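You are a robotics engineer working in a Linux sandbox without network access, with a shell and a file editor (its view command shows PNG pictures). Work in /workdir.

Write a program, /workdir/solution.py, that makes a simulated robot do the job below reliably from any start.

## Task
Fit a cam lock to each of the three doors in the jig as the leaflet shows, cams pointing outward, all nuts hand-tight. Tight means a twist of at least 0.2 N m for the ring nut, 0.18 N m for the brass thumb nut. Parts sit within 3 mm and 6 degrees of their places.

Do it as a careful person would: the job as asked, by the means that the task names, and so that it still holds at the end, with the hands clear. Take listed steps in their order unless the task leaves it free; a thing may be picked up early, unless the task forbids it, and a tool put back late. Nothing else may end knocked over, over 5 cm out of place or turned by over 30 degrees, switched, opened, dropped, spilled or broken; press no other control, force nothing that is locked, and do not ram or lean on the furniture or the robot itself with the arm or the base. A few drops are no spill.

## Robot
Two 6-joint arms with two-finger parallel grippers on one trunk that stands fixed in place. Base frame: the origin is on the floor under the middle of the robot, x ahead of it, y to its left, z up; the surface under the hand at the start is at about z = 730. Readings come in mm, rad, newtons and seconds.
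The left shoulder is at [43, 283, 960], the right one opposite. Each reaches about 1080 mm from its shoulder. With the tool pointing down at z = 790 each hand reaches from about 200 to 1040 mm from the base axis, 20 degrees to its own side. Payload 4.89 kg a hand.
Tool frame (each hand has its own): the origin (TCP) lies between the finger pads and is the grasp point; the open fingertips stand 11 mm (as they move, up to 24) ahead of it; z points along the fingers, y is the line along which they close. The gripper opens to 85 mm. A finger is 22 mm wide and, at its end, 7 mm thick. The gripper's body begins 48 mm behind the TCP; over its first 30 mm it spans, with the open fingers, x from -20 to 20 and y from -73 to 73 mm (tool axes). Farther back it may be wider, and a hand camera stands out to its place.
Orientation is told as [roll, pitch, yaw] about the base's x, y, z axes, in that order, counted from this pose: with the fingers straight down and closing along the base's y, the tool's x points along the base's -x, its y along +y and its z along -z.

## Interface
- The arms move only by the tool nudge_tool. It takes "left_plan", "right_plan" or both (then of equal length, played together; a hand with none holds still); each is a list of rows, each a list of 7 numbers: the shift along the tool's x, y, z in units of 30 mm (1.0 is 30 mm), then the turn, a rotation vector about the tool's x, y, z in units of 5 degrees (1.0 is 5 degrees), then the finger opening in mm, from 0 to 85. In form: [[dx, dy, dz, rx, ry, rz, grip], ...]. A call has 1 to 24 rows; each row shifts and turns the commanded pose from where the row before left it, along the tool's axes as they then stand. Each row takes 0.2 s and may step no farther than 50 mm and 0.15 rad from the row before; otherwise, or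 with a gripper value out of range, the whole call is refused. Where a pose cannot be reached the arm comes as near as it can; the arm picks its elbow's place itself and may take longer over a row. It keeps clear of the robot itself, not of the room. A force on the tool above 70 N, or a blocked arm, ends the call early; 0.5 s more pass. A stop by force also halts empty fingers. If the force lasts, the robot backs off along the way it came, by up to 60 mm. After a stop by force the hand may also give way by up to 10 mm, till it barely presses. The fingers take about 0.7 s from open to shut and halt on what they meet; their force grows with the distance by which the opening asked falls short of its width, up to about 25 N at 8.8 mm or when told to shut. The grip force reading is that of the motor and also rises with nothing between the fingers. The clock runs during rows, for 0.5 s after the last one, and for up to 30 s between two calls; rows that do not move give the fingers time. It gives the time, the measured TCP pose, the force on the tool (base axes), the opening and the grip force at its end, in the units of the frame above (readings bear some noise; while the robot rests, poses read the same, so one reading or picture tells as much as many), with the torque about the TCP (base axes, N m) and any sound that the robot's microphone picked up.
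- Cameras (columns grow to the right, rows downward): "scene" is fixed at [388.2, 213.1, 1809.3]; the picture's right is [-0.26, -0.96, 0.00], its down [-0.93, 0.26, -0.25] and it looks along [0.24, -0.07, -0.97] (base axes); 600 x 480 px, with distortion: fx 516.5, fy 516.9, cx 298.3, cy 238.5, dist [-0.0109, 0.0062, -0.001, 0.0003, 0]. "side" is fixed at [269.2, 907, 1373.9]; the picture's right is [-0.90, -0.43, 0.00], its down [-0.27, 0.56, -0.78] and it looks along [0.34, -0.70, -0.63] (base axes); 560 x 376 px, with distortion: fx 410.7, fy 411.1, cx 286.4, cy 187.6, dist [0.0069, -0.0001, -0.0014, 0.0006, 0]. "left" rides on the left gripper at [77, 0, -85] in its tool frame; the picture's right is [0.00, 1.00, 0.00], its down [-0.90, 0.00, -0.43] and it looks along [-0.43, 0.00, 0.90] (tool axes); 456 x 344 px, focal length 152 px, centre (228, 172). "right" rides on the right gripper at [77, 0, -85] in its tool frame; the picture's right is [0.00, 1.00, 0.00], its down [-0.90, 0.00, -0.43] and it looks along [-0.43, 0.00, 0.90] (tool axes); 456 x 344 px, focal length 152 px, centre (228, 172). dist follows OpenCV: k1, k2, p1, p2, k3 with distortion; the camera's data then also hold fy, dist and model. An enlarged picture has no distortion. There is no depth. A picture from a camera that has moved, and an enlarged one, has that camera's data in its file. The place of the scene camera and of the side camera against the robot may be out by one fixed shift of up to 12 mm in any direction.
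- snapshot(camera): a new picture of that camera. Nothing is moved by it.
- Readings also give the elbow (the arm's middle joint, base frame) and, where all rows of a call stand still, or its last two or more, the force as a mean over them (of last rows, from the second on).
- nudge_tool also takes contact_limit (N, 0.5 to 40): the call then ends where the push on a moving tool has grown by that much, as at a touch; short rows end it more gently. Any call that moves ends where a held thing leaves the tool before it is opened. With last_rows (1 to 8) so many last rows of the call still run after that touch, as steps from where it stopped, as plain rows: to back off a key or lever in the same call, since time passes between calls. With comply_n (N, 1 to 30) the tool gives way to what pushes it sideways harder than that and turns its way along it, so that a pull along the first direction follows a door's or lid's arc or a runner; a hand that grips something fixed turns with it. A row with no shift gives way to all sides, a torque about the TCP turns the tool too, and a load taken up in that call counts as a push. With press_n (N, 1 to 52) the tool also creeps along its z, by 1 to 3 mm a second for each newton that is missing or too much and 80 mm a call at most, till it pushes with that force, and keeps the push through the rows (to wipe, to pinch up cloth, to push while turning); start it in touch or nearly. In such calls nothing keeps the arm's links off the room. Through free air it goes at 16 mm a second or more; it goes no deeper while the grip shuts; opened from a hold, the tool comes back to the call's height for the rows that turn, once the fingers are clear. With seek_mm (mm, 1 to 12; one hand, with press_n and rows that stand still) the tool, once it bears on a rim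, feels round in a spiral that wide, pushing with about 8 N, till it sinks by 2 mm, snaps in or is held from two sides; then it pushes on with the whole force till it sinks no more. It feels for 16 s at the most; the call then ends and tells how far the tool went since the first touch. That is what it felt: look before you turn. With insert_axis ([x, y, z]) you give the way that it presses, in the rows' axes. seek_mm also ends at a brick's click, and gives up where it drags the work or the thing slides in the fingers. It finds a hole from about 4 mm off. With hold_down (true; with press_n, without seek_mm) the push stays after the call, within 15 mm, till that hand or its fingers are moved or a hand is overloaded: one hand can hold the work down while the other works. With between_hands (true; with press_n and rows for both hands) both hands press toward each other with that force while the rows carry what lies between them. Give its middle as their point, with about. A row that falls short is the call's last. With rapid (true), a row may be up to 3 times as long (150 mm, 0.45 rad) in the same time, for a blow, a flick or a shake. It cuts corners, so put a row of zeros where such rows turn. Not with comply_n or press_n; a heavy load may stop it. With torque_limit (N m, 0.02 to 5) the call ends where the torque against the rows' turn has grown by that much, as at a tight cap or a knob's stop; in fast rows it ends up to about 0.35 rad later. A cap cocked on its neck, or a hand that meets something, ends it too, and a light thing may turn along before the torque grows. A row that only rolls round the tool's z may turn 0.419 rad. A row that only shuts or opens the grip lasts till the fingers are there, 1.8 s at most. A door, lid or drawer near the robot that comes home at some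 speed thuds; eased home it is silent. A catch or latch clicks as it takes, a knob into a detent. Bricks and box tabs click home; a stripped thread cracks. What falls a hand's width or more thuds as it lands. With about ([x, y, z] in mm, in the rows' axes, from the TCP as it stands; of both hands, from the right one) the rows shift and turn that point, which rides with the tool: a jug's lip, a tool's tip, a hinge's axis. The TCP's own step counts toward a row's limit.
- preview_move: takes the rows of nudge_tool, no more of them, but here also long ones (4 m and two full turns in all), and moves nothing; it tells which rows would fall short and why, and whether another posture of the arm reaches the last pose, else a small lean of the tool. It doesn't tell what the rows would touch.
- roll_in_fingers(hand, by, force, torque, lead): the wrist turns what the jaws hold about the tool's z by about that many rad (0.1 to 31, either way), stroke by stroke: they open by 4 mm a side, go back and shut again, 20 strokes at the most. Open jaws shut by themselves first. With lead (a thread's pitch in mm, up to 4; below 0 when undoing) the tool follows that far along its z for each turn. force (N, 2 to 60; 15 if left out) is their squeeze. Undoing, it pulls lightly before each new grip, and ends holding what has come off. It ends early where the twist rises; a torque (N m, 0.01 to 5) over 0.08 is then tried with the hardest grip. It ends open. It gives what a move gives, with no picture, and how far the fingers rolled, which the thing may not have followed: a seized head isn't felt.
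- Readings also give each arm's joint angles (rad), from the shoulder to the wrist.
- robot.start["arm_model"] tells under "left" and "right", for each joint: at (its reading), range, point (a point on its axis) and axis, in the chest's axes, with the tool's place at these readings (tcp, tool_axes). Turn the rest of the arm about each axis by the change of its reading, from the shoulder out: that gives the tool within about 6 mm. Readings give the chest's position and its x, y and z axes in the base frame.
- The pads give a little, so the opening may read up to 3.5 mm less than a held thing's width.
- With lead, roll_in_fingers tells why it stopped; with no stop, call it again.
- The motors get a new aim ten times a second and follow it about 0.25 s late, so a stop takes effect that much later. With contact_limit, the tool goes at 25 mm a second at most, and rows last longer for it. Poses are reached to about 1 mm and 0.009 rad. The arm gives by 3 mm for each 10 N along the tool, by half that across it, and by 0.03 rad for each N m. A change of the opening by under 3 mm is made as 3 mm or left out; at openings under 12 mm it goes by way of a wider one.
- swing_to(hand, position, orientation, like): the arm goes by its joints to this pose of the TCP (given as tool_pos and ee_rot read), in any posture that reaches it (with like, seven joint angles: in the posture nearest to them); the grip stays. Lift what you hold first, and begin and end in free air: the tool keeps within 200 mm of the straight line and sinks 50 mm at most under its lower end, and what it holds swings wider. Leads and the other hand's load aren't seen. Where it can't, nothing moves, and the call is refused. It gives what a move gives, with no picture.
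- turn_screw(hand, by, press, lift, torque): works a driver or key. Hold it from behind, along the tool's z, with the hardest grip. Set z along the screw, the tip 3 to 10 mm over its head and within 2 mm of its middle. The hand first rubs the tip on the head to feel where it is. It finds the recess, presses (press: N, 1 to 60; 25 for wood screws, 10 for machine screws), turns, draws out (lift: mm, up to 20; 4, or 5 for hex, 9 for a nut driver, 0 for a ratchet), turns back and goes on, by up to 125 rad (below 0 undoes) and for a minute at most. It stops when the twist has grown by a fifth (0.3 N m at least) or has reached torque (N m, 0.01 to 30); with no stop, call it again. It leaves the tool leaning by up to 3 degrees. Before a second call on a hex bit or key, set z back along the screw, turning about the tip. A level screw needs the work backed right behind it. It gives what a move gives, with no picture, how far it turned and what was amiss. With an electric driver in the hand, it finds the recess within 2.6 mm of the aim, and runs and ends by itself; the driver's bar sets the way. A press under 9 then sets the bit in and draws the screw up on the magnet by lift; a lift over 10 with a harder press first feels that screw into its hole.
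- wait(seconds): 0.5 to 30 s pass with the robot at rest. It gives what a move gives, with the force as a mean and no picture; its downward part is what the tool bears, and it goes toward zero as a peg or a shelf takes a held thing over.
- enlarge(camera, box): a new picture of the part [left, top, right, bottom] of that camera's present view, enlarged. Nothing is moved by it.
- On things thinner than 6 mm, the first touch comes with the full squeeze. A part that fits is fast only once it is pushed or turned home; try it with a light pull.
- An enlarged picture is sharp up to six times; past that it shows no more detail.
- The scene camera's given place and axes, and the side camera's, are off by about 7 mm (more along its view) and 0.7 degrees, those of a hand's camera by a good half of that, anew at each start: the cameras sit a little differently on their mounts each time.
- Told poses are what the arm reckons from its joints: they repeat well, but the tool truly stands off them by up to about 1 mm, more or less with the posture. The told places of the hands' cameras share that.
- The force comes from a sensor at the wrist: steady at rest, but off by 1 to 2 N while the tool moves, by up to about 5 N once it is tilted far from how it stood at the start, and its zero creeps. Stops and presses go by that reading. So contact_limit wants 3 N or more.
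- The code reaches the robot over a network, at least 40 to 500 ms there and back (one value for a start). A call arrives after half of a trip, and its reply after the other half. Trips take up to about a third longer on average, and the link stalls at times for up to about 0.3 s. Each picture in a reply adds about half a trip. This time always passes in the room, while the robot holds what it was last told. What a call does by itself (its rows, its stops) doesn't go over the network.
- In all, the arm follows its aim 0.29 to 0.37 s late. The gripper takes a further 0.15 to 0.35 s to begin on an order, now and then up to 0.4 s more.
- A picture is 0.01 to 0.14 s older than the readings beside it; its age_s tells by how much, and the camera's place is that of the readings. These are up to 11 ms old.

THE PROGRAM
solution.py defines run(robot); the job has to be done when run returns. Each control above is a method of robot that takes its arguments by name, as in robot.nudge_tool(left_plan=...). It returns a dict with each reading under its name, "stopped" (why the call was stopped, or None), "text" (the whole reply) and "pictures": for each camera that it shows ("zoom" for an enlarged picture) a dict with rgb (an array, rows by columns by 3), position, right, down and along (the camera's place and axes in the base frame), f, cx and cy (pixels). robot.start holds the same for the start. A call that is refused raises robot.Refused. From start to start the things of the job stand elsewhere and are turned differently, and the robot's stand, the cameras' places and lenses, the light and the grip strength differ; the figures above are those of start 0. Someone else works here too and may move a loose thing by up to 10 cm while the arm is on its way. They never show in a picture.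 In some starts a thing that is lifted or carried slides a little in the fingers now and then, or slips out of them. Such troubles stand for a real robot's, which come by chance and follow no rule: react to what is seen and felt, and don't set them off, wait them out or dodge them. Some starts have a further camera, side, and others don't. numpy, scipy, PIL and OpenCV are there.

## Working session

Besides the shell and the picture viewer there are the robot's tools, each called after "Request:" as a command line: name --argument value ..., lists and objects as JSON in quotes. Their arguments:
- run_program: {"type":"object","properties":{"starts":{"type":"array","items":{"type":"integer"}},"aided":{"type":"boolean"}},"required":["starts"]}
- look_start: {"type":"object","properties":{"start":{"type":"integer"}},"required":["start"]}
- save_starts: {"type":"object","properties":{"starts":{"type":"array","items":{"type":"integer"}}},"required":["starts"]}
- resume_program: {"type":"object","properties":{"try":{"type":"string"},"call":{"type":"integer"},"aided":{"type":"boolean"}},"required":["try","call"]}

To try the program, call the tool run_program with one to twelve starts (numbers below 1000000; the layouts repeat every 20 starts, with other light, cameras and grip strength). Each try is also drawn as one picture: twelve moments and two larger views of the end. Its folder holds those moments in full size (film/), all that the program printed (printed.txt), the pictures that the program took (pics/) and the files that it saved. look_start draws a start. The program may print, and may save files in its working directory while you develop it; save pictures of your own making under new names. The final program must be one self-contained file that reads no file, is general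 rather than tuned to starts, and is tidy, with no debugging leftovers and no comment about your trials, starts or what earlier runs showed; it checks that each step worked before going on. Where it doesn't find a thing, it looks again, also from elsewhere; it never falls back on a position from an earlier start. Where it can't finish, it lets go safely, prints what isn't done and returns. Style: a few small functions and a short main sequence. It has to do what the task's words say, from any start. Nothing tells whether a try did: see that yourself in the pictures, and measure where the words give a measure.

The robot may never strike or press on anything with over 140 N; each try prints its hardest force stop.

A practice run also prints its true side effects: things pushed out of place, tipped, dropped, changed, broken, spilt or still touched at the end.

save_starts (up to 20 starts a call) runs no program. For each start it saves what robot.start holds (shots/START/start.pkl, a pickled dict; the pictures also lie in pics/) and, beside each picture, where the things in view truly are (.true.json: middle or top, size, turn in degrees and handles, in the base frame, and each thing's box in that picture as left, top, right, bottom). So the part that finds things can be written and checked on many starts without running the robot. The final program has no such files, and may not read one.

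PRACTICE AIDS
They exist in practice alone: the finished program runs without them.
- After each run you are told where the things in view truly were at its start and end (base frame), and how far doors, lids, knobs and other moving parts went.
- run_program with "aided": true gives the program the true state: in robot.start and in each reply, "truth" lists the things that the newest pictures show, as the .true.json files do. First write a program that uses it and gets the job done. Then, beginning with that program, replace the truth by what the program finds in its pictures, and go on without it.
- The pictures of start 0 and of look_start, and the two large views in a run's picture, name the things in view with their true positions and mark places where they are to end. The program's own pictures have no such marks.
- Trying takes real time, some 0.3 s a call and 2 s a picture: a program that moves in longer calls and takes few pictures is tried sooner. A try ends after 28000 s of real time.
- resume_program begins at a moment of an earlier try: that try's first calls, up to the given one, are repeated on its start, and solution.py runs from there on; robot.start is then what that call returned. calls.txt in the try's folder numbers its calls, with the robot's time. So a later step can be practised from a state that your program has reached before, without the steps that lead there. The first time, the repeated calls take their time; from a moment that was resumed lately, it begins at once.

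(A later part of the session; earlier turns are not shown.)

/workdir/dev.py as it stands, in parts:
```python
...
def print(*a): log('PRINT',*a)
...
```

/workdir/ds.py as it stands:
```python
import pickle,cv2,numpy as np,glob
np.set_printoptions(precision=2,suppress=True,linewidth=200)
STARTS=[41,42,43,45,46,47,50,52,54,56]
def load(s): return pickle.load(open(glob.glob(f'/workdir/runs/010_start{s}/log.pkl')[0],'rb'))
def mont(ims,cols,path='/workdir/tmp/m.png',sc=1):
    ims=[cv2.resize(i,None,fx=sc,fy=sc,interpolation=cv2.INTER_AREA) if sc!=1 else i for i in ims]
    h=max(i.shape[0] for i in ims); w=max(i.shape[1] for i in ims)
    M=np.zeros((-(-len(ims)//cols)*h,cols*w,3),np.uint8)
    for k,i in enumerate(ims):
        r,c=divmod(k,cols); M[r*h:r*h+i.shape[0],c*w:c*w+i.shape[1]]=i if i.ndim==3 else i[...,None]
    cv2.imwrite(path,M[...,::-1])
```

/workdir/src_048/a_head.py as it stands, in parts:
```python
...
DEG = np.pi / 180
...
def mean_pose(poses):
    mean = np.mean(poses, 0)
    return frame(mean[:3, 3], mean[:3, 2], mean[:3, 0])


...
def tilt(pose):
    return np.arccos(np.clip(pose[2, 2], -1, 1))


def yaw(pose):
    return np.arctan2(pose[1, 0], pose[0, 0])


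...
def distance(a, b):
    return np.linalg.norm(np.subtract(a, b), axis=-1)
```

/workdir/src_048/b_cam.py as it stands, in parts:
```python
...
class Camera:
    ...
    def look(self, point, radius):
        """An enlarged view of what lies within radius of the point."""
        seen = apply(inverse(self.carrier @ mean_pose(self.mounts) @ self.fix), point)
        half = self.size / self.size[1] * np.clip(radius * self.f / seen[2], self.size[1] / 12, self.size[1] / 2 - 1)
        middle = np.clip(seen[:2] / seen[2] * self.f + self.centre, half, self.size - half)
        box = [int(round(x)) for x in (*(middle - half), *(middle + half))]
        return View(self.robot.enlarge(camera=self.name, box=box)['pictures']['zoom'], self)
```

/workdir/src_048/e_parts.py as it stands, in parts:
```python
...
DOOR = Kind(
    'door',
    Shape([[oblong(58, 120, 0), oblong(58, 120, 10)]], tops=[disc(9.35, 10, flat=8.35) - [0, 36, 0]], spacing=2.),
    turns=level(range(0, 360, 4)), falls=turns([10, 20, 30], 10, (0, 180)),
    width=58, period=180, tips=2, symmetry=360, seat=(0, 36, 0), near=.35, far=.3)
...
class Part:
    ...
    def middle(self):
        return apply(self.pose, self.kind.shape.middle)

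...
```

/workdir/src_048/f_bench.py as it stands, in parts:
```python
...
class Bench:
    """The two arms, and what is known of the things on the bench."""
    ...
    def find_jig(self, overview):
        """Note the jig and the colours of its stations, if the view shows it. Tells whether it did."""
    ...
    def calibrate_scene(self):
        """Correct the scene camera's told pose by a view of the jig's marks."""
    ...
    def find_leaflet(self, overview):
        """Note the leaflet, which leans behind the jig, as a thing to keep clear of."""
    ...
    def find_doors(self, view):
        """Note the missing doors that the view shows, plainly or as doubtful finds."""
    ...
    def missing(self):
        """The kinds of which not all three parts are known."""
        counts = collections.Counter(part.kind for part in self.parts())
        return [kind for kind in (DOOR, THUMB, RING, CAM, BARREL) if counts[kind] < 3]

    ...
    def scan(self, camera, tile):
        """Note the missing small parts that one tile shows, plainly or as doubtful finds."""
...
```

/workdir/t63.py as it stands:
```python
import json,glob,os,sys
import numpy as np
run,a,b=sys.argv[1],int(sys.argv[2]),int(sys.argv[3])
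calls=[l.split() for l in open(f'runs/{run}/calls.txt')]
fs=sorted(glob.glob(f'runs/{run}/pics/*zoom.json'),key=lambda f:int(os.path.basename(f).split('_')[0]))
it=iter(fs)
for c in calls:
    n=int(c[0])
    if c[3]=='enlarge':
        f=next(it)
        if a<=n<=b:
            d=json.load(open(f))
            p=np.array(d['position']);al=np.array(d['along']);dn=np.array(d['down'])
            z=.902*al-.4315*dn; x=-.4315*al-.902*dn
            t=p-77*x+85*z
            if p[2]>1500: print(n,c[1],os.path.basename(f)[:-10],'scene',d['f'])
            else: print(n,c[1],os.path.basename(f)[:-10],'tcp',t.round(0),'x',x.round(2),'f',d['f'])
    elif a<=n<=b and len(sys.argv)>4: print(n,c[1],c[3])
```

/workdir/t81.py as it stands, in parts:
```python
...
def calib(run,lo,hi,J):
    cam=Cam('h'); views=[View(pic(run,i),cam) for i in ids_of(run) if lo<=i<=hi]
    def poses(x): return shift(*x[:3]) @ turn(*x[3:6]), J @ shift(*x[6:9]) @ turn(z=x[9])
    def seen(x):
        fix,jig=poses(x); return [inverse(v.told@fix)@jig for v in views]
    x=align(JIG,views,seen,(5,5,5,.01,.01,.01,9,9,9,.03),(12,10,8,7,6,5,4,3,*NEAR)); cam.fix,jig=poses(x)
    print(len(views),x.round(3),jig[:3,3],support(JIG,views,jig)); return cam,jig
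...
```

```bash
cd /workdir && cat src/i_main.py src/h_fit.py src/g_grasp.py
```

```text
# ---------------------------------------------------------------- the job

def fitter_for(bench, station):
    """The arm at work if it reaches the station well, else the nearer one."""
    seat = bench.seat(BARREL, station)[:3, 3]
    return min(bench.arms, key=lambda arm: max(arm.effort(seat), 765) + (arm is not bench.working))


def look_at_station(bench, kind, station):
    """The part of this kind that lies on or over its seat, or None."""
    arm = fitter_for(bench, station)
    middle = apply(bench.seat(kind, station), kind.shape.middle) + 6 * UP
    views = bench.close_views(arm, middle, kind.shape.radius + 16, arm.roll(arm.tool))
    part = locate(kind, views, middle, (8, 8, 12), bench.hiding(None, middle))
    if part and kind is DOOR:
        part.hue = bench.hues[station]
    return part


def make_safe(bench):
    """Put down what is held, or else open the fingers where they are, and lift them clear."""
    arm = bench.working
    if arm and arm.holding:
        with contextlib.suppress(Failed):
            return put_down(bench, arm)
    if arm:
        with contextlib.suppress(Failed):       # the arm may be at the end of its reach
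            let_go(arm, max(arm.grip, arm.width + 10, 30))


def take_again(bench, part):
    """Grip a nut that is already on its thread."""
    arm = bench.working
    grasp = plan_grasp(bench, arm, part, part.kind.period, [0])
    if not grasp:
        raise Failed(f'there is no way to grip the {part.kind.name}')
    bench.loose.append(part)
    pick_up(bench, arm, part, grasp, [])


def recover(bench, kind, station):
    """After a mishap, see where things are. Gives the part if it has come to its seat, or a nut to its thread."""
    make_safe(bench)
    part = look_at_station(bench, kind, station)
    if part and sits(bench, part, station, THREADS[kind].length if kind in THREADS else 0):
        return part
    bench.survey([part] if part else [])
    return None


def fit(bench, kind, station, begun):
    """Bring a part of this kind to its seat, or go on with the one that is begun, and see that it is there."""
    if not begun:
        mount(bench, fetch(bench, kind, station), station)
    elif kind in THREADS:
        take_again(bench, begun)
    if kind in THREADS:
        screw_down(bench, bench.working, station)
    let_go(bench.working, kind.width + 12)
    part = look_at_station(bench, kind, station)
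    if not (part and sits(bench, part, station)):
        raise Failed(f'the {kind.name} is not on its seat')
    bench.fitted[station][kind], bench.bumps = part, []


def check_cams(bench):
    """See that tightening has left each cam pointing outward."""
    for station, stack in enumerate(bench.fitted):
        cam = stack[CAM]
        views = bench.close_views(fitter_for(bench, station), cam.middle, 45)
        cam.pose, backing = best_fit(CAM.shape, views, [bench.seat(CAM, station)], bench.hiding(cam),
                                     spread=(2, 2, .5, .01, .01, .2))
        if backing < .75 * CAM.near or not sits(bench, cam, station):
            del stack[CAM]
    if undone(bench):
        raise Failed('a cam does not point outward')


def undone(bench, stations=range(3)):
    """The steps that remain, in the order of the leaflet."""
    return [(kind, station) for kind in (BARREL, DOOR, RING, CAM, THUMB) for station in stations
            if kind not in bench.fitted[station]]


def assemble(bench):
    """Take the steps in turn, and try again where one goes wrong."""
    stations = sorted(range(3), key=lambda station: -bench.arms[0].effort(bench.seat(BARREL, station)[:3, 3]))
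    mishaps, troubled = collections.Counter(), False
    while undone(bench):
        step = undone(bench, stations)[0]
        try:
            fit(bench, *step, recover(bench, *step) if troubled else None)
            troubled = False
        except Failed as trouble:
            mishaps[step], troubled = mishaps[step] + 1, True
            if mishaps[step] == 12:
                raise
            print(f'Trying again: {trouble}.')


def run(robot):
    bench = Bench(robot)
    try:
        bench.get_bearings()
        assemble(bench)
        check_cams(bench)
        bench.use(None)
        print('All three locks are fitted.')
    except (Failed, robot.Refused) as trouble:
        left = ', '.join(f'{kind.name} {station + 1}' for kind, station in undone(bench))
        print(f'Stopped: {trouble}. Not done: {left or "clearing the hands"}.')
        with contextlib.suppress(Failed, robot.Refused):
            make_safe(bench)
            bench.use(None)


# ---------------------------------------------------------------- fitting the parts

def fitting_pose(arm, kind, seat, held):
    """The tool pose that brings a part, held so, to its seat, or None."""
    poses = [seat @ spin @ inverse(held) for spin in level(range(0, 360, kind.symmetry))]
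    return min((pose for pose in poses if arm.reaches(pose) and arm.reaches(shift(z=55) @ pose)),
               key=lambda pose: abs(arm.roll(pose) + 45 * DEG), default=None)


def choose(bench, kind, station):
    """The next part for a station, the arm that is to fit it, and the arm that can pick it up."""
    seat = bench.seat(kind, station)[:3, 3]
    parts = [part for part in bench.loose if part.kind is kind and part.hue in (None, bench.hues[station])]
    if not parts:
        raise Failed(f'no {kind.name} was found')

    def trouble(arm, part):
        return (3 * max(arm.effort(seat) - 760, 0) + max(arm.effort(part.middle) - 750, 0)
                + 20 * (arm is not bench.working) + 20 * (tilt(part.pose) > .4) + arm.effort(part.middle) / 100
                + 60 * sum(distance(part.middle, place) < 15 for place in bench.awkward)
                - 50 * (distance(part.middle, seat) < 70))
    fitter, part = min(itertools.product(bench.arms, parts), key=lambda pair: trouble(*pair))
    return part, fitter, fitter if fitter.effort(part.middle) < 780 else bench.nearest(part.middle)


def stand_up(bench, arm, part, views):
    """Move a part that lies awkwardly to where it is easier to take, with whichever arm can grip or else push it."""
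    kind = part.kind
    period = 10 if kind is BARREL and tilt(part.pose) > 10 * DEG else 15 if kind is THUMB else kind.period
    upright, sideways = range(-30, 67, 6), [*range(72, 115, 6), *range(-114, -71, 6)]
    overturned = [] if kind in (BARREL, DOOR) else [[138], [144], [162, 180, -162]]
    for leans in upright, sideways, *overturned:
        for picker in sorted(bench.arms, key=lambda other: other is not arm):
            grasp = plan_grasp(bench, picker, part, period, leans, (0, 4, 7))
            if grasp and picker is not arm and picker.effort(part.middle) < 780:
                arm, views = picker, bench.inspect(picker, part)
                grasp = plan_grasp(bench, arm, part, period, leans, (0, 4, 7))
            if grasp and picker is arm:
                pick_up(bench, arm, part, grasp, views)
                return put_down(bench, arm)
    for pusher in sorted(bench.arms, key=lambda other: other is not arm):
        way = plan_shove(bench, pusher, part)
        if way:
            return shove(bench, pusher, part, *way)
    bench.awkward.append(part.middle)
    raise Failed(f'there is no way to grip the {kind.name}')


def fetch(bench, kind, station):
    """Pick up a part in a grasp in which it can be fitted. Gives the arm that holds it."""
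    part, fitter, arm = choose(bench, kind, station)
    for _ in range(5):
        views = bench.inspect(arm, part)
        if arm is fitter and (kind is not BARREL or tilt(part.pose) < 10 * DEG):
            grasp = plan_grasp(bench, arm, part, kind.period, [0],
                               suits=lambda held: fitting_pose(arm, kind, bench.seat(kind, station), held) is not None)
            if grasp:
                pick_up(bench, arm, part, grasp, views)
                return arm
        stand_up(bench, arm, part, views)
        arm = fitter
    raise Failed(f'the {kind.name} does not stand')


def sits(bench, part, station, above=0.):
    """Whether the part is on its seat, or a nut straight over it by no more than above."""
    kind, error = part.kind, inverse(bench.seat(part.kind, station)) @ part.pose
    aside, high, tipped = {BARREL: (3, 2, 4), DOOR: (3, 2, 4), CAM: (4, 3.5, 16)}.get(kind, (4, 2 + above, 8 + above))
    return (np.hypot(*error[:2, 3]) < aside and -2 < error[2, 3] < high and tilt(error) < tipped * DEG
            and (kind in THREADS or abs(wrap(yaw(error) / DEG, kind.symmetry)) < 6))


def sight_seat(bench, arm, station):
    """Look past the held part at its station. Gives the part's pose where it enters, and where it ends."""
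    kind, stack = arm.part.kind, bench.fitted[station]
    roll = arm.roll(fitting_pose(arm, kind, bench.seat(kind, station), arm.held))
    pocket, on_jig = bench.seat(BARREL, station), kind in (BARREL, DOOR)
    height, radius = (10, 62) if on_jig else (30, 30)
    views = bench.close_views(arm, pocket[:3, 3] + height * UP, radius, roll, ((35, 65), (35, -65)))
    jig = bench.jig
    if on_jig:
        jig = refine(JIG, views, jig, (1, 1, 1, .001, .001, .002), others=bench.hiding(None, pocket[:3, 3], 150))
    seat = jig @ inverse(bench.jig) @ bench.seat(kind, station)
    if kind is BARREL:
        return seat, seat
    barrel = stack[BARREL]
    barrel.pose, backing = best_fit(BARREL.shape, views, [barrel.pose], bench.hiding(barrel),
                                    spread=(1, 1, .5, .01, .01, .05))
    if kind is DOOR and not (backing > BARREL.near and sits(bench, barrel, station)):
        del stack[BARREL]
        raise Failed('the lock barrel is not as it was put')
    entry = shift(*(apply(barrel.pose, 32 * UP) - pocket[:3, 3])[:2]) @ bench.seat(kind, station)
    if kind is CAM:
        entry = entry @ turn(z=wrap(yaw(barrel.pose) - yaw(entry), np.pi) / 2)
    return entry, seat if kind is DOOR else entry


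def height_over(arm, seat):
    """How far the held part is above its seat."""
    return (arm.tool @ arm.held - seat)[2, 3]


def feel_home(arm, seat, height):
    """Slide the held part round in short steps under a light push, till it sinks to this height over its seat."""
    centre = arm.tool
    for radius, angle in [(0, 0), *itertools.product((1, 2), np.arange(0, 360, 45) * DEG)]:
        check_grip(arm)
        if height_over(arm, seat) > height + 2.5:
            aim = shift(*radius * heading(angle) + (arm.tool - centre)[2, 3] * UP) @ centre
            arm.move(aim, step=.5, press_n=6)


def mount(bench, arm, station):
    """Lower the held part to its seat, or a nut to the start of its thread."""
    kind = arm.part.kind
    entry, seat = sight_seat(bench, arm, station)
    hover = shift(z=bench.table + 68 - seat[2, 3])
    bench.travel(arm, hover @ fitting_pose(arm, kind, entry, arm.held))
    check_hold(arm)
    first, last = (fitting_pose(arm, kind, pose, arm.held) for pose in (entry, seat))
    if first is None or last is None or np.pi - tilt(last) > 8 * DEG:
        raise Failed(f'the {kind.name} has turned in the fingers')
    arm.settle(hover @ first)
    arm.move(shift(z=12) @ first, shift(z=7) @ last, shift(z=-3) @ last, step=1.5, contact_limit=4)
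    expected = THREADS[kind].length if kind in THREADS else 0
    feel_home(arm, seat, expected)
    if abs(height_over(arm, seat) - expected) > 2.5:
        arm.go(hover @ last)
        raise Failed(f'the {kind.name} does not go home')


# ---------------------------------------------------------------- picking up and putting down

APPROACH = shift(z=-35)     # from where the hand goes straight for a part


@dataclass
class Grasp:
    """A tool pose on a part, and the opening with which the fingers come to it."""
    tool: np.ndarray        # in the frame of the part
    opening: int


def grip_pose(kind, lean, aside=0.):
    """The tool pose, in the frame of a part, with the fingers leaning against its axis and moved aside."""
    sine, cosine = np.sin(lean * DEG), np.cos(lean * DEG)
    beyond, height = 3 * sine, kind.tips + 11 * abs(sine)
    if abs(lean) > 120:     # from its foot's side
        beyond, height = 8 * sine, 2 * kind.shape.middle[2] - height
    tips = frame((0, beyond, height), np.array([0, sine, -cosine]), np.array([0, cosine, sine]))
    return tips @ shift(np.copysign(aside, lean), 0, -fingertip(kind.width))


def bite(kind, tool):
    """How far the pads reach over the gripped faces of a part, with the tool at this pose in its frame."""
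    x, y, z = apply(inverse(tool), kind.shape.points).T
    return np.minimum(11 - abs(x), fingertip(kind.width) - z)[abs(y) > kind.width / 2 - 1].max()


def plan_grasp(bench, arm, part, period, leans, asides=(0,), suits=lambda held: True):
    """The easiest of these grasps that holds well and touches nothing else, or None."""
    kind, choices = part.kind, []
    for spin, lean, aside in itertools.product(level(range(0, 360, period)), leans, asides):
        grip = spin @ grip_pose(kind, lean, aside)
        tool = part.pose @ grip
        slant = np.pi - tilt(tool)
        if slant < 54 * DEG and arm.reaches(tool) and arm.reaches(tool @ APPROACH) and suits(inverse(grip)):
            cost = 2 * slant + abs(lean) / 60 + aside / 3 + 6 * abs(tool[2, 1]) + abs(arm.roll(tool)) / 3
            choices += [(cost + .7 * slack + (spare < 12) + (margin < 4), margin,
                         Grasp(grip @ shift(z=-slack), kind.width + spare))
                        for slack, spare, margin in itertools.product(range(4), (12, 7), (4, 1))]
    reliefs = {margin: bench.relief(margin, without=part) for margin in (4, 1)}
    for _, margin, grasp in sorted(choices, key=lambda choice: choice[0]):
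        way_in = (part.pose @ grasp.tool @ shift(z=-back) for back in (0, 8, 17, 26, 35))
        clear = (reliefs[margin].clearance(arm.body(pose, grasp.opening, kind.width)) > .7 for pose in way_in)
        if bite(kind, grasp.tool) > 2.4 and all(clear):
            return grasp
    return None


def pick_up(bench, arm, part, grasp, views):
    """Go to the part, see that it is still there, and grip it."""
    kind, others = part.kind, bench.hiding(part)
    arm.grip = grasp.opening
    bench.travel(arm, part.pose @ grasp.tool @ APPROACH)
    view = arm.camera.look(part.middle, kind.shape.radius + 12)
    part.pose = refine(kind.shape, views + [view], part.pose, (1, 1, 1, .02, .02, .02), CLOSE, others)
    if support(kind.shape, [view], part.pose, others) < .6 * kind.near:
        raise Failed(f'the {kind.name} is no longer where it was')
    goal = part.pose @ grasp.tool
    arm.settle(goal @ APPROACH, .5)
    arm.move(goal, step=4, contact_limit=6)
    if distance(arm.tool[:3, 3], goal[:3, 3]) > 3:
        bench.bumps += [pad * [1, 1, 0] + (pad[:, 2].min() + 2) * UP for pad in arm.pads()]
        raise Failed(f'something is in the way of the {kind.name}')
    missed = (inverse(arm.tool) @ goal)[:3, 3]
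    arm.set_grip(0)
    if not -2.6 < arm.width - kind.width < 3:
        arm.set_grip(grasp.opening)
        raise Failed(f'the fingers did not close on the {kind.name}')
    bench.loose.remove(part)
    arm.part, arm.held = part, shift(missed[0], 0, missed[2]) @ inverse(grasp.tool)


def check_grip(arm):
    """See that the fingers have not shut on nothing."""
    if not arm.holding:
        raise Failed(f'the {arm.part.kind.name} slipped out of the fingers')


def check_hold(arm):
    """See that the part is still in the fingers as it was gripped, and just how it sits there."""
    check_grip(arm)
    kind, expected = arm.part.kind, arm.tool @ arm.held
    middle = apply(expected, kind.shape.middle)
    views = [arm.camera.look(middle, kind.shape.radius + 12)]
    pose, backing = best_fit(kind.shape, views, [expected], spread=(.5, .3, .5, .003, .02, .003),
                             reaches=CLOSE, axes=arm.tool)
    pivot = frame(middle, arm.tool[:3, 2], arm.tool[:3, 0])
    slides = [pivot @ turn(y=tip * DEG) @ shift(x, 0, z) @ inverse(pivot) @ expected
              for x, z, tip in itertools.product((-3, 0, 3), (0, 3, 6), (-12, 0, 12))]
    slid, more = best_fit(kind.shape, views, slides, spread=(3, .3, 3, .003, .15, .003),
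                          reaches=(2, 1, .7, .4), axes=arm.tool)
    if more > 1.3 * backing:
        arm.held = inverse(arm.tool) @ slid
        raise Failed(f'the {kind.name} has slid in the fingers')
    arm.held = inverse(arm.tool) @ pose


def let_go(arm, opening):
    """Open the fingers and draw them back."""
    arm.part = None
    arm.set_grip(opening)
    arm.go(arm.tool @ APPROACH)


def free_places(bench, near):
    """Points on the bare bench that both arms reach with ease, nearest first."""
    relief = bench.relief(48)
    places = [np.array([x, y, bench.table]) for x in range(400, 720, 20) for y in range(-300, 320, 20)]
    places = [place for place in places if relief.at(place) < bench.table + 1
              and all(arm.stretch(arm.hand(place + 60 * UP)) < 735 for arm in bench.arms)]
    return sorted(places, key=lambda place: distance(place, near))


def release_poses(kind, held, lying):
    """The tool poses, over a point of the bench, in which to let go of a part that is held so."""
    def resting(ways):
        return [shift(z=-apply(way, kind.shape.points)[:, 2].min()) @ way @ inverse(held) for way in ways]
    if lying:
        ways = [side @ turn(y=-98 * DEG) @ spin
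                for side in level(range(0, 360, 30)) for spin in level(range(0, 360, 6))]
        return [pose for pose in resting(ways) if tilt(pose) > 108 * DEG]
    lean, closing = np.pi - tilt(held), inverse(held)[:3, 1]
    # A small flat part is set on its edge, from where it settles on its foot or, if it was overturned, on its side.
    tip = 0. if kind in (BARREL, DOOR) else max(np.clip(lean - 36 * DEG, 0, 60 * DEG), lean - 64 * DEG)
    tips = [turn(*closing * angle) for angle in ((tip, -tip) if lean < 155 * DEG else (np.pi,))]
    poses = resting(level(range(0, 360, 20)) @ max(tips, key=lambda way: tilt(way @ inverse(held))))
    return [shift(z=max(9 - apply(pose, PALM)[:, 2].min(), 0)) @ pose for pose in poses]


def put_down(bench, arm):
    """Set the held part on the bare bench: upright if the grasp allows it, else so that the next grasp does."""
    part, relief, opening = arm.part, bench.relief(8), arm.part.kind.width + 14
    lying = part.kind is BARREL and tilt(arm.held) < 110 * DEG
    rests = release_poses(part.kind, arm.held, lying)

    def possible(goal):
        placed, tools = goal @ arm.held, [goal]
        if lying:       # the next grasp, also if the barrel rolls a little
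            tools += [frame(apply(placed, 30 * UP) + 20 * UP, apply(turn(z=angle), -.7 * placed[:3, 2]) - UP, -UP)
                      for angle in (-.4, 0, .4)]
        return (all(arm.reaches(pose) for tool in tools for pose in (tool, shift(z=90) @ tool, tool @ APPROACH))
                and relief.clearance(apply(placed, part.kind.shape.points)) > -4
                and all(relief.clearance(arm.body(pose, opening, part.kind.width)) > -4
                        for tool in tools for pose in (tool, tool @ APPROACH)))

    def bother(goal):
        return (np.linalg.norm(rotation_vector(inverse(arm.tool) @ goal)) + abs(arm.roll(goal)) / 2 - 20 * tilt(goal)
                + 2 * abs(arm.wrist(goal[:3, 3], goal[:3, 2])[2] @ goal[:3, 2]))
    goals = (goal for place in free_places(bench, arm.tool[:3, 3])
             for goal in sorted((shift(*place) @ rest for rest in rests), key=bother) if possible(goal))
    goal = next(goals, None)
    if goal is None:
        raise Failed(f'there is no room for the {part.kind.name}')
    bench.travel(arm, shift(z=16) @ goal)
    arm.move(shift(z=-min(apply(goal, PALM)[:, 2].min() - bench.table - 9, 8)) @ goal, step=2, contact_limit=4)
    part.pose = arm.tool @ arm.held
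    part.pose[2, 3] -= max(part.middle[2] - bench.table - part.kind.shape.middle[2], 0)
    bench.loose.append(part)
    let_go(arm, opening)


def escapes(bench, part):
    """The directions and lengths by which a part can slide; first those that end where it has most room."""
    points, choices = part.points[::7], []
    bare, *roomy = (bench.relief(margin, without=part) for margin in (0, 6, 12, 24))
    for length, way in itertools.product(range(25, 140, 10), map(heading, np.arange(0, 360, 10) * DEG)):
        moved = points + np.outer(np.arange(0, length + 1, 5), way)[:, None]
        if moved[-1, :, 0].min() > 380 and np.mean(moved[..., 2] < bare.at(moved) - 2, 1).max() < .06:
            hemmed = np.mean([np.clip(relief.at(moved[-1]) - moved[-1, :, 2], 0, 15) for relief in roomy])
            choices.append((hemmed + length / 1000, way, length))
    return [choice[1:] for choice in sorted(choices, key=lambda choice: choice[0])]


def plan_shove(bench, arm, part):
    """The poses between which shut fingers can push a part to where it has room, and its shift; or None."""
    around, others, centre = bench.relief(2), bench.relief(2, without=part), part.points.mean(0)
    for (way, length), aside in itertools.product(escapes(bench, part), (0, -4, 4, -8, 8)):
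        line = frame(centre, -UP, way) @ shift(y=aside)
        along, across, down = apply(inverse(line), part.points).T
        met = (abs(across) < 2) & (down < -2)
        if not met.any():
            continue
        track = np.outer(np.linspace(along.min() - 15, along[met].min() + length - 9, length // 8 + 3), way)
        poses = line @ shift(z=-fingertip(0)) @ level(range(0, 360, 90))
        for pose in sorted(poses, key=lambda pose: abs(arm.roll(pose))):
            body = arm.body(pose, 0, 0)
            lift = 2 - min(around.clearance(body + track[0]), *(others.clearance(body + step) for step in track))
            ends = [shift(*step + lift * UP) @ pose for step in track[[0, -1]]]
            if lift < -down[met].min() - 5 and all(arm.reaches(end) and arm.reaches(end @ APPROACH) for end in ends):
                return *ends, way * length
    return None


def shove(bench, arm, part, start, end, slide):
    """Push a part along the bench with shut fingers."""
    bench.use(arm)
    arm.grip = 0.
    bench.travel(arm, start @ APPROACH)
    arm.settle(start @ APPROACH, .5)
    arm.move(start, step=4, contact_limit=5)
    if distance(arm.tool[:3, 3], start[:3, 3]) < 3:
        arm.move(end, step=4, contact_limit=8)
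        part.pose = shift(*slide + (arm.tool - end)[:3, 3]) @ part.pose
        arm.move(shift(*-3 * unit(slide)) @ arm.tool)
    arm.go(arm.tool @ APPROACH)
    arm.set_grip(40)
```

```bash
cd /workdir && cat runs/048_start248/printed.txt | head -40; python t77.py 048_start248 0 460 | head -80; cat t77.py t83.py
```

```text
Trying again: no ring nut was found.
Trying again: no ring nut was found.
Trying again: the ring nut is not where it was seen.
Trying again: no ring nut was found.
Trying again: no ring nut was found.
Trying again: no ring nut was found.
Trying again: no ring nut was found.
Trying again: no ring nut was found.
Trying again: no ring nut was found.
Trying again: no ring nut was found.
Trying again: no ring nut was found.
Stopped: no ring nut was found. Not done: ring nut 3, cam 1, cam 2, cam 3, thumb nut 1, thumb nut 2, thumb nut 3.
3/7s #004 scene x2 | 6/14s #008 x1 462,167,932 | 8/20s #011 x2 537,131,854 | 12/26s #016 x1 510,119,832 | 14/30s #018 x1 443,213,844 | 16/33s #021 x1 412,232,854 | 18/36s #023 x1 527,116,854 | 20/39s #026 x1 508,148,843 | 22/43s #028 x1 414,216,832 | 24/47s #031 x1 427,241,854 | 26/50s #033 x1 442,86,854 | 30/64s #039 x1 462,166,930 | 32/69s #042 x1 405,226,855 | 34/72s #044 x1 463,84,855 | 36/76s #047 x1 441,101,832 | 38/80s #049 x1 494,208,843 | 40/83s #052 x1 489,243,855 | 42/86s #054 x1 444,86,855 | 44/89s #057 x1 467,115,843 | 46/94s #059 x1 479,233,833 | 48/98s #062 x1 506,236,855 | 50/100s #064 x1 381,146,855 | 52/106s #067 scene x37 | 90/146s #110 x3 602,568,850 | 96/155s #117 x3 397,206,845 | 102/164s #124 x3 603,406,851 | 108/172s #130 x3 602,492,853 | 114/179s #137 x3 603,522,832 | 120/188s #144 x3 511,365,831 | 126/196s #151 x3 459,80,843 | 132/205s #157 x3 632,315,843 | 139/219s #166 x2 699,-120,901 | 142/222s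 #169 x2 550,-121,904 | 146/232s #174 x2 700,30,904 | 149/235s #177 x2 550,29,905 | 153/246s #182 x2 701,-273,904 | 156/249s #185 x2 849,-120,904 | 159/253s #188 x2 550,-270,904 | 162/257s #191 x2 402,-120,904 | 166/266s #196 x2 700,181,903 | 169/271s #199 x2 400,30,903 | 172/274s #202 x2 549,180,905 | 176/284s #207 x2 851,-270,905 | 179/289s #210 x2 400,-273,903 | 183/297s #215 x2 401,180,905 | 186/301s #218 x2 700,329,903 | 189/305s #221 x2 550,329,904 | 192/308s #224 x2 400,330,905 | 195/312s #227 x2 699,480,903 | 198/315s #231 x2 550,479,905 | 201/321s #234 x2 400,480,904 | 204/325s #237 x2 699,630,903 | 207/328s #240 x2 550,630,904 | 210/333s #244 x2 850,629,904 | 213/338s #247 x2 401,632,905 | 216/341s #250 x3 473,379,832 | 222/349s #256 x3 611,489,832 | 228/359s #263 x3 428,81,831 | 234/369s #269 x3 602,610,830 | 240/377s #276 x3 515,609,830 | 246/385s #282 x3 473,591,831 | 253/398s #290 x3 698,-224,830 | 260/412s #297 x3 510,420,850 | 267/426s #305 x3 628,-190,830 | 273/434s #311 x3 637,-74,830 | 279/441s #318 x3 635,-136,830 | 285/449s #324 x3 698,-71,846 | 291/457s #330 x1 728,-49,846
# compact list of a plain run: groups of pictures
import subprocess,sys,re
import numpy as np
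run,t0,t1=sys.argv[1],float(sys.argv[2]),float(sys.argv[3])
L=[l.replace('[',' ').replace(']',' ').split() for l in subprocess.run(['python3','t63.py',run,'0','9999'],capture_output=True,text=True).stdout.splitlines()]
G=[]
for l in L:
    n,t=int(l[0]),float(l[1])
    if not t0<=t<=t1: continue
    if G and n-G[-1][-1][0]<=2 and (l[3]=='scene')==(G[-1][-1][3] is None) and (l[3]=='scene' or len(G[-1])<3) and t-G[-1][-1][1]<(9 if l[3]=='scene' else 2.6): G[-1].append((n,t,l[2],None if l[3]=='scene' else [float(x) for x in l[4:7]]))
    else: G.append([(n,t,l[2],None if l[3]=='scene' else [float(x) for x in l[4:7]])])
print(' | '.join('%d/%ds #%s %s'%(g[0][0],g[0][1],g[0][2],'scene x%d'%len(g) if g[0][3] is None else 'x%d %d,%d,%d'%(len(g),*g[len(g)//2][3])) for g in G))
# montage of the first picture at or after each id
from t81 import *
import sys
run=sys.argv[1]; I=ids_of(run); ims=[]
for n in sys.argv[2:]:
    i=next(k for k in I if k>=int(n)); im=cv2.resize(pic(run,i)['rgb'],(380,287)); cv2.putText(im,str(i),(5,20),0,.7,(255,0,0),2); ims.append(im)
while len(ims)%4: ims.append(ims[0]*0)
cv2.imwrite('tmp/m.png',np.vstack([np.hstack(ims[i:i+4]) for i in range(0,len(ims),4)])[...,::-1]); print('ok')
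```

Request:
save_starts --starts '[248,255]'

```text
shots/248: start.pkl, pics/000_scene.true.json, pics/000_right.true.json, pics/000_left.true.json, pics/000_side.true.json
shots/255: start.pkl, pics/000_scene.true.json, pics/000_right.true.json, pics/000_left.true.json, pics/000_side.true.json
```

```bash
cd /workdir && cat vw.py off.py | head -60; ls runs/048_start248 | head; ls runs/048_start248/pics | head -5; ls runs/048_start248/pics/*zoom.png | wc -l; cat src/b_cam.py; sed -n 1,140p src/c_vision.py
```

```text
from vt import *
def load_views(d):
    out=[]
    with open(glob.glob(f'/workdir/runs/{d}*/views.pkl')[0] if '/' not in d else d,'rb') as f:
        while True:
            try: out.append(pickle.load(f))
            except EOFError: return out
def mk(e):
    c=Cam(e['cam']); c.fix=e['fix']; T=e['told']
    v=View(dict(rgb=cv2.imdecode(e['png'],1),f=e['f'],cx=e['centre'][0]+.5,cy=e['centre'][1]+.5,position=T[:3,3],along=T[:3,2],right=T[:3,0]),c)
    v.blinds=e['blinds']; v.P=e['point']; v.e=e; return v
def between(E,a,b): return [mk(e) for e in E if a<=e['call']<=b]
from vw import *
import os
os.chdir('/workdir/tmp'); _p=print
exec(open('/workdir/dev.py').read().replace("def print(*a): log('PRINT',*a)","")); OUT=sys.stdout; os.chdir('/workdir')
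class Dummy: start=None; Refused=Exception
def offline(path): return begin(Dummy,glob.glob('/workdir/runs/'+path)[0])
def relief_im(b,c,r=150,m=1):
    h=b.relief(m).heights; i,j=(c[:2]-Relief.CORNER).astype(int)
    return cv2.resize(cv2.applyColorMap(np.clip((h[i-r:i+r,j-r:j+r][::-1,::-1]-b.table)*3,0,255).astype(np.uint8),cv2.COLORMAP_TURBO)[...,::-1],None,fx=2,fy=2,interpolation=0)
calls.txt
film
film.png
pics
printed.txt
solution.py
000_left.json
000_left.png
000_right.json
000_right.png
000_scene.json
1740


# ---------------------------------------------------------------- cameras

def blur(image, sigma):
    return cv2.GaussianBlur(image.astype(np.float32), (0, 0), sigma)


def picture_pose(picture):
    return frame(picture['position'], np.array(picture['along']), np.array(picture['right']))


class Camera:
    """A fixed camera, or the one on an arm's hand. fix corrects its told pose."""

    def __init__(self, robot, name, arm=None):
        self.robot, self.name, self.arm, self.fix = robot, name, arm, np.eye(4)
        picture = robot.start['pictures'][name]
        self.f, self.centre = picture['f'], np.array([picture['cx'], picture['cy']])
        self.size = np.array(picture['rgb'].shape[1::-1])
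        self.mounts = []
        self.told(picture)

    @property
    def carrier(self):
        return self.arm.tool if self.arm else np.eye(4)

    def told(self, picture):
        """The told pose of a picture, steadied by the arm's own reading."""
        self.mounts.append(inverse(self.carrier) @ picture_pose(picture))
        return self.carrier @ mean_pose([self.mounts[-1], mean_pose(self.mounts)])

    def look(self, point, radius):
        """An enlarged view of what lies within radius of the point."""
        seen = apply(inverse(self.carrier @ mean_pose(self.mounts) @ self.fix), point)
        half = self.size / self.size[1] * np.clip(radius * self.f / seen[2], self.size[1] / 12, self.size[1] / 2 - 1)
        middle = np.clip(seen[:2] / seen[2] * self.f + self.centre, half, self.size - half)
        box = [int(round(x)) for x in (*(middle - half), *(middle + half))]
        return View(self.robot.enlarge(camera=self.name, box=box)['pictures']['zoom'], self)


class View:
    """A picture, its edges and the camera that took it."""

    OPPONENT = np.array([[.33, .34, .33], [1., -1., 0.], [-.5, -.5, 1.]], np.float32)

    def __init__(self, picture, camera):
        self.camera, self.told, self.rgb = camera, camera.told(picture), picture['rgb']
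        self.f, self.centre = picture['f'], np.array([picture['cx'], picture['cy']]) - .5
        self.blinds = [ConvexHull(pad).equations for pad in camera.arm.pads()] if camera.arm else []
        down, right = np.gradient(blur(self.rgb @ self.OPPONENT.T, 1.1), axis=(0, 1))
        self.edges = ((right + 1j * down) ** 2).sum(2).astype(np.complex64)     # edge directions, doubled
        self.floor = max(4 * np.median(np.sqrt(np.abs(self.edges))), 1.)

    @property
    def pose(self):
        return self.told @ self.camera.fix

    def pixels(self, seen):
        return seen[..., :2] / seen[..., 2:] * self.f + self.centre

    def project(self, points):
        return self.pixels(apply(inverse(self.pose), points))

    def ray(self, pixels):
        flat = (np.asarray(pixels) - self.centre) / self.f
        return unit(np.concatenate([flat, np.ones_like(flat[..., :1])], -1) @ self.pose[:3, :3].T)

    def on_plane(self, pixels, z):
        eye, ray = self.pose[:3, 3], self.ray(pixels)
        return eye + ray * (z - eye[2]) / ray[..., 2:]

    def scale(self, point):
        """mm per pixel at the point."""
        return apply(inverse(self.pose), point)[2] / self.f

    def inside(self, pixels, margin=3):
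        return ((pixels > margin) & (pixels < np.array(self.rgb.shape[1::-1]) - margin)).all(-1)

    def outline(self, shape, seen, shown):
        """Pixels and edge normals (complex) of the shown points of a shape at the pose seen by the camera."""
        points = apply(seen, shape.points[shown])
        pixels = self.pixels(points)
        along = (self.pixels(points + shape.tangents[shown] @ seen[:3, :3].T * .1) - pixels) @ [1, 1j]
        length = np.abs(along) + 1e-9
        return pixels, 1j * along / length, shape.lengths[shown] * length * points[:, 2] / self.f * 10

    def match(self, shape, seen, reach, others=()):
        """For each visible point of the shape, the picture's edge that suits it best within reach."""
        pose = self.pose @ seen
        shown = np.flatnonzero(shape.visible(inverse(seen)[:3, 3]))
        for planes in (*self.blinds, *others):
            shown = shown[~hidden(apply(pose, shape.points[shown]), self.pose[:3, 3], planes)]
        pixels, normals, lengths = self.outline(shape, seen, shown)
        keep = self.inside(pixels)
        shown, pixels, normals, lengths = shown[keep], pixels[keep], normals[keep], lengths[keep]
        scale = apply(seen, shape.points[shown])[:, 2] / self.f
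        reach = max(reach * self.f / apply(seen, shape.middle)[2], 1.5)
        offsets = np.linspace(-reach - 1, reach + 1, 2 * int(reach + 2) + 1)
        line = (pixels @ [1, 1j])[:, None] + normals[:, None] * offsets
        edges = ndimage.map_coordinates(self.edges, [line.imag, line.real], order=1, mode='nearest')
        agree = (edges * normals[:, None].conj() ** 2).real
        size = np.sqrt(np.maximum(agree, 0))
        before, at, after = size[:, :-2], size[:, 1:-1], size[:, 2:]
        merit = at / (at + self.floor) * (agree / (np.abs(edges) + 1e-6))[:, 1:-1] ** 4 * (at >= before) * (at >= after)
        bend = np.maximum(4 * at - 2 * before - 2 * after, 1e-6)
        peak = offsets[1:-1] + np.diff(offsets)[0] * (after - before) / bend
        near = np.exp(-(peak / reach) ** 2)
        best = np.arange(len(shown)), (merit * near * (at + 1e-6) ** .15).argmax(1)
        normals = np.c_[normals.real, normals.imag]
        return Match(shape.points[shown], pixels + normals * peak[best][:, None] * (merit[best] > 0)[:, None],
                     normals * scale[:, None], lengths, merit[best], (merit * near)[best])

    def erase(self, points):
        """Blank out the edges of a thing that is known."""
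        mask = np.zeros(self.edges.shape, np.uint8)
        cv2.fillConvexPoly(mask, cv2.convexHull(np.rint(self.project(points)).astype(np.int32)), 1)
        self.edges[ndimage.binary_dilation(mask, iterations=3)] = 0

    def sharp_edges(self, least=0.):
        size = np.sqrt(np.abs(self.edges))
        sharp = np.maximum(size - .7 * blur(size, 2.5) - least * self.floor, 0)
        return sharp / (sharp + self.floor / 2), np.angle(self.edges)

    def responses(self, scale, cell):
        """Maps of how well the picture shows a sharp edge in each of 12 directions, a cell to the pixel."""
        strength, angle = self.sharp_edges()
        maps = []
        for k in range(12):
            answer = blur(strength * np.exp(4 * (np.cos(angle - k * np.pi / 6) - 1)), .7 * cell / scale)
            answer = cv2.resize(answer, None, fx=scale / cell, fy=scale / cell, interpolation=cv2.INTER_AREA)
            maps.append(answer - .7 * blur(answer, 3))
        return np.array(maps)

    def crowding(self, point):
        """A map of where edges of many directions crowd together, as on a small part near the point."""
        (strength, angle), scale = self.sharp_edges(.25), self.scale(point)
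        every, *one_way = (blur(strength * share, 7 / scale) for share in (1, np.cos(angle), np.sin(angle)))
        return (every - np.hypot(*one_way)) / scale

    def spots(self, point):
        """The places at the point's height where a small part may lie."""
        crowd = self.crowding(point)
        peaks = np.argwhere((crowd == ndimage.maximum_filter(crowd, int(16 / self.scale(point)))) & (crowd > .17))
        return self.on_plane(peaks[:, ::-1], point[2])

    def colours(self):
        """Hue in degrees, saturation and brightness of each pixel."""
        return cv2.split(cv2.cvtColor(blur(self.rgb, .7) / 255, cv2.COLOR_RGB2HSV))

    def colours_at(self, point, radius):
        rows, columns = np.indices(self.rgb.shape[:2])
        near = distance(np.dstack([columns, rows]), self.project(point)) < radius / self.scale(point)
        return [channel[near] for channel in self.colours]

    def blobs(self, hue, within, saturation, z):
        """Area and middle of each patch of a colour, taken to lie at the height z."""
        hues, saturations, _ = self.colours
        mask = (np.abs(wrap(hues - hue, 360)) < within) & (saturations > saturation)
        _, _, stats, middles = cv2.connectedComponentsWithStats(ndimage.binary_opening(mask).astype(np.uint8))
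        points = self.on_plane(middles[1:], z)
        return [(area * self.scale(point) ** 2, point) for area, point in zip(stats[1:, 4], points)]


@dataclass
class Match:
    """Points of a shape, each with the edge in a picture that suits it and how well it does."""
    points: np.ndarray
    pixels: np.ndarray
    normals: np.ndarray
    lengths: np.ndarray
    merit: np.ndarray
    support: np.ndarray


# ---------------------------------------------------------------- shapes and their poses in pictures

CLOSE = (1, .7, .5, .4)         # how far from a shape's edges those of a picture are sought, round by round
```

```bash
cd /workdir && cat vt.py | head -30; python - <<'E'
import json
T=json.load(open('shots/248/pics/000_scene.true.json'))
T=T if isinstance(T,list) else T.get('things',T)
for t in T: print({k:v for k,v in t.items() if k in ('name','middle','turn','top')})
E
cat > t88.py <<'E'
from t81 import *
run='048_start248'
r=R(run,248,range(0,109)); b=Bench(r); b.use=lambda a:None
ov=b.scene.look(np.array([650,150,730]),2000); print(b.find_jig(ov),b.jig[:3,3],yaw(b.jig)/DEG,b.hues)
(R_,j1),(L_,j2)=calib(run,8,33,b.jig),calib(run,39,64,b.jig); b.jig=mean_pose([j1,j2]); b.table=b.jig[2,3]-20
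b.calibrate_scene(); b.find_leaflet(ov)
b.find_doors(b.scene.look(b.jig[:3,3],2000)); print([(p.middle,p.hue) for p in b.loose],[(c,p.middle) for c,p in b.doubtful])
tiles=np.array(list(itertools.product(range(400,1000,150),range(-420,700,150),[b.table+15])))
for tile in sorted(tiles,key=lambda t:distance(t[:2],[650,b.jig[1,3]-270])):
    n=len(b.loose); m=len(b.doubtful)
    if set(b.missing())-{DOOR}: b.scan(b.scene,tile)
    print(tile,[(p.kind.name,p.middle.round(),round(tilt(p.pose)/DEG)) for p in b.loose[n:]],[(p.kind.name[0],round(c,2),p.middle[:2].round()) for c,p in b.doubtful[m:]])
E
OMP_NUM_THREADS=1 python t88.py
```

```text
import sys,time,types,importlib
from ds import *
exec(''.join(open(f).read() for f in sorted(glob.glob('/workdir/src/*.py'))))
class Cam:
    def __init__(s,name): s.name,s.fix,s.arm=name,np.eye(4),None
    def told(s,p): return picture_pose(p)
class FakeArm:
    def __init__(s,e): s.tool,s.width=e['tool'],e['w']
    pads=Arm.pads
def views(L,tag,cams,name=None):
    out=[]
    for e in L:
        if e['tag']==tag and (name is None or e['cam']==name):
            c=cams[e['cam']]; c.arm=FakeArm(e) if e['tool'] is not None else None
            v=View(e['pic'],c); v.P=e['P']; out.append(v)
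    return out
def draw(v,shape,pose,im=None,col=(0,255,0),others=()):
    im=v.rgb.copy() if im is None else im
    m=v.match(shape,inverse(v.pose)@pose,.4,others)
    for u,s in zip(v.project(apply(pose,m.points)),m.support):
        cv2.circle(im,(int(u[0]*16),int(u[1]*16)),12,col if s>.3 else (255,0,0),-1,cv2.LINE_AA,4)
    return im
FIX=pickle.load(open('/workdir/tmp/fix.pkl','rb'))
def setup(s):
    L=load(s); cams={n:Cam(n) for n in('scene','left','right')}
    for n in cams: cams[n].fix=FIX[s][n]
    return L,cams,FIX[s]['J']
{'name': 'door jig'}
{'name': 'lock barrel'}
{'name': 'red pigeonhole door'}
{'name': 'lock cam'}
{'name': 'lock barrel'}
{'name': 'yellow pigeonhole door'}
{'name': 'lock cam'}
{'name': 'lock barrel'}
{'name': 'blue pigeonhole door'}
{'name': 'lock cam'}
{'name': 'ring nut'}
{'name': 'brass thumb nut'}
{'name': 'ring nut'}
{'name': 'brass thumb nut'}
{'name': 'ring nut'}
{'name': 'brass thumb nut'}
True [560.15 192.8  749.76] -154.0270240313488 [np.float32(6.8907013), np.float32(45.664986), np.float32(218.21605)]
11 [-2.03 -2.66  0.06 -0.   -0.   -0.01  3.48 -3.98 -0.58 -0.01] [555.27 194.85 749.19] 0.759213017867741
11 [ 1.6   3.87 -1.42  0.01  0.    0.    3.87 -3.77 -0.2  -0.01] [555.02 194.49 749.57] 0.7016957096418234
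[(array([557.09, 491.25, 750.34]), np.float32(6.8907013)), (array([558.41, 403.11, 750.37]), np.float32(45.664986)), (array([556.45, 579.12, 750.35]), np.float32(218.21605))] []
[ 700.   -120.    744.38] [('ring nut', array([ 636., -189.,  752.]), 53), ('cam', array([645., -71., 742.]), 3), ('cam', array([ 645., -133.,  742.]), 3), ('lock barrel', array([707., -68., 759.]), 1), ('lock barrel', array([ 707., -130.,  759.]), 1), ('lock barrel', array([ 770., -195.,  750.]), 88)] [('r', np.float64(0.72), array([ 651., -193.])), ('r', np.float64(0.71), array([ 638., -131.])), ('r', np.float64(0.69), array([656., -69.])), ('r', np.float64(0.68), array([636., -65.])), ('r', np.float64(0.68), array([ 656., -131.])), ('c', np.float64(0.72), array([ 755., -199.]))]
[ 550.   -120.    744.38] [('thumb nut', array([ 522., -130.,  743.]), 1), ('ring nut', array([ 577., -130.,  742.]), 1)] []
[700.    30.   744.38] [('thumb nut', array([707.,  27., 743.]), 2), ('ring nut', array([618., -22., 747.]), 23)] []
[550.    30.   744.38] [] []
[ 700.   -270.    744.38] [] []
[ 850.   -120.    744.38] [] []
[ 550.   -270.    744.38] [('thumb nut', array([ 536., -226.,  743.]), 0)] []
[850.    30.   744.38] [] []
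[ 400.   -120.    744.38] [] []
[700.   180.   744.38] [] []
[400.    30.   744.38] [] [('c', np.float64(0.75), array([468.,  75.]))]
[550.   180.   744.38] [] []
[ 850.   -270.    744.38] [] []
[ 400.   -270.    744.38] [] []
[850.   180.   744.38] [] []
[ 700.   -420.    744.38] [] []
[400.   180.   744.38] [] [('c', np.float64(0.78), array([407., 204.]))]
[ 550.   -420.    744.38] [] []
[ 850.   -420.    744.38] [] []
[700.   330.   744.38] [] [('c', np.float64(0.75), array([644., 316.])), ('c', np.float64(0.74), array([614., 385.]))]
[550.   330.   744.38] [] [('c', np.float64(0.77), array([614., 399.])), ('c', np.float64(0.76), array([520., 367.])), ('c', np.float64(0.69), array([506., 408.]))]
[ 400.   -420.    744.38] [] []
[850.   330.   744.38] [] []
[400.   330.   744.38] [] []
[700.   480.   744.38] [] []
[550.   480.   744.38] [] [('c', np.float64(0.8), array([612., 573.])), ('c', np.float64(0.78), array([614., 409.])), ('c', np.float64(0.78), array([612., 496.])), ('c', np.float64(0.75), array([612., 486.])), ('c', np.float64(0.71), array([506., 496.])), ('c', np.float64(0.71), array([523., 426.])), ('c', np.float64(0.71), array([523., 426.])), ('c', np.float64(0.71), array([506., 496.])), ('c', np.float64(0.69), array([523., 513.])), ('c', np.float64(0.68), array([506., 484.])), ('c', np.float64(0.66), array([504., 572.])), ('c', np.float64(0.65), array([613., 554.])), ('c', np.float64(0.6), array([520., 457.]))]
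[850.   480.   744.38] [] []
[400.   480.   744.38] [] []
[700.   630.   744.38] [] []
[550.   630.   744.38] [] [('c', np.float64(0.77), array([611., 579.])), ('c', np.float64(0.72), array([611., 574.])), ('c', np.float64(0.71), array([504., 584.])), ('c', np.float64(0.71), array([504., 584.])), ('c', np.float64(0.71), array([504., 584.])), ('c', np.float64(0.68), array([504., 572.]))]
[850.   630.   744.38] [] []
[400.   630.   744.38] [] []
```

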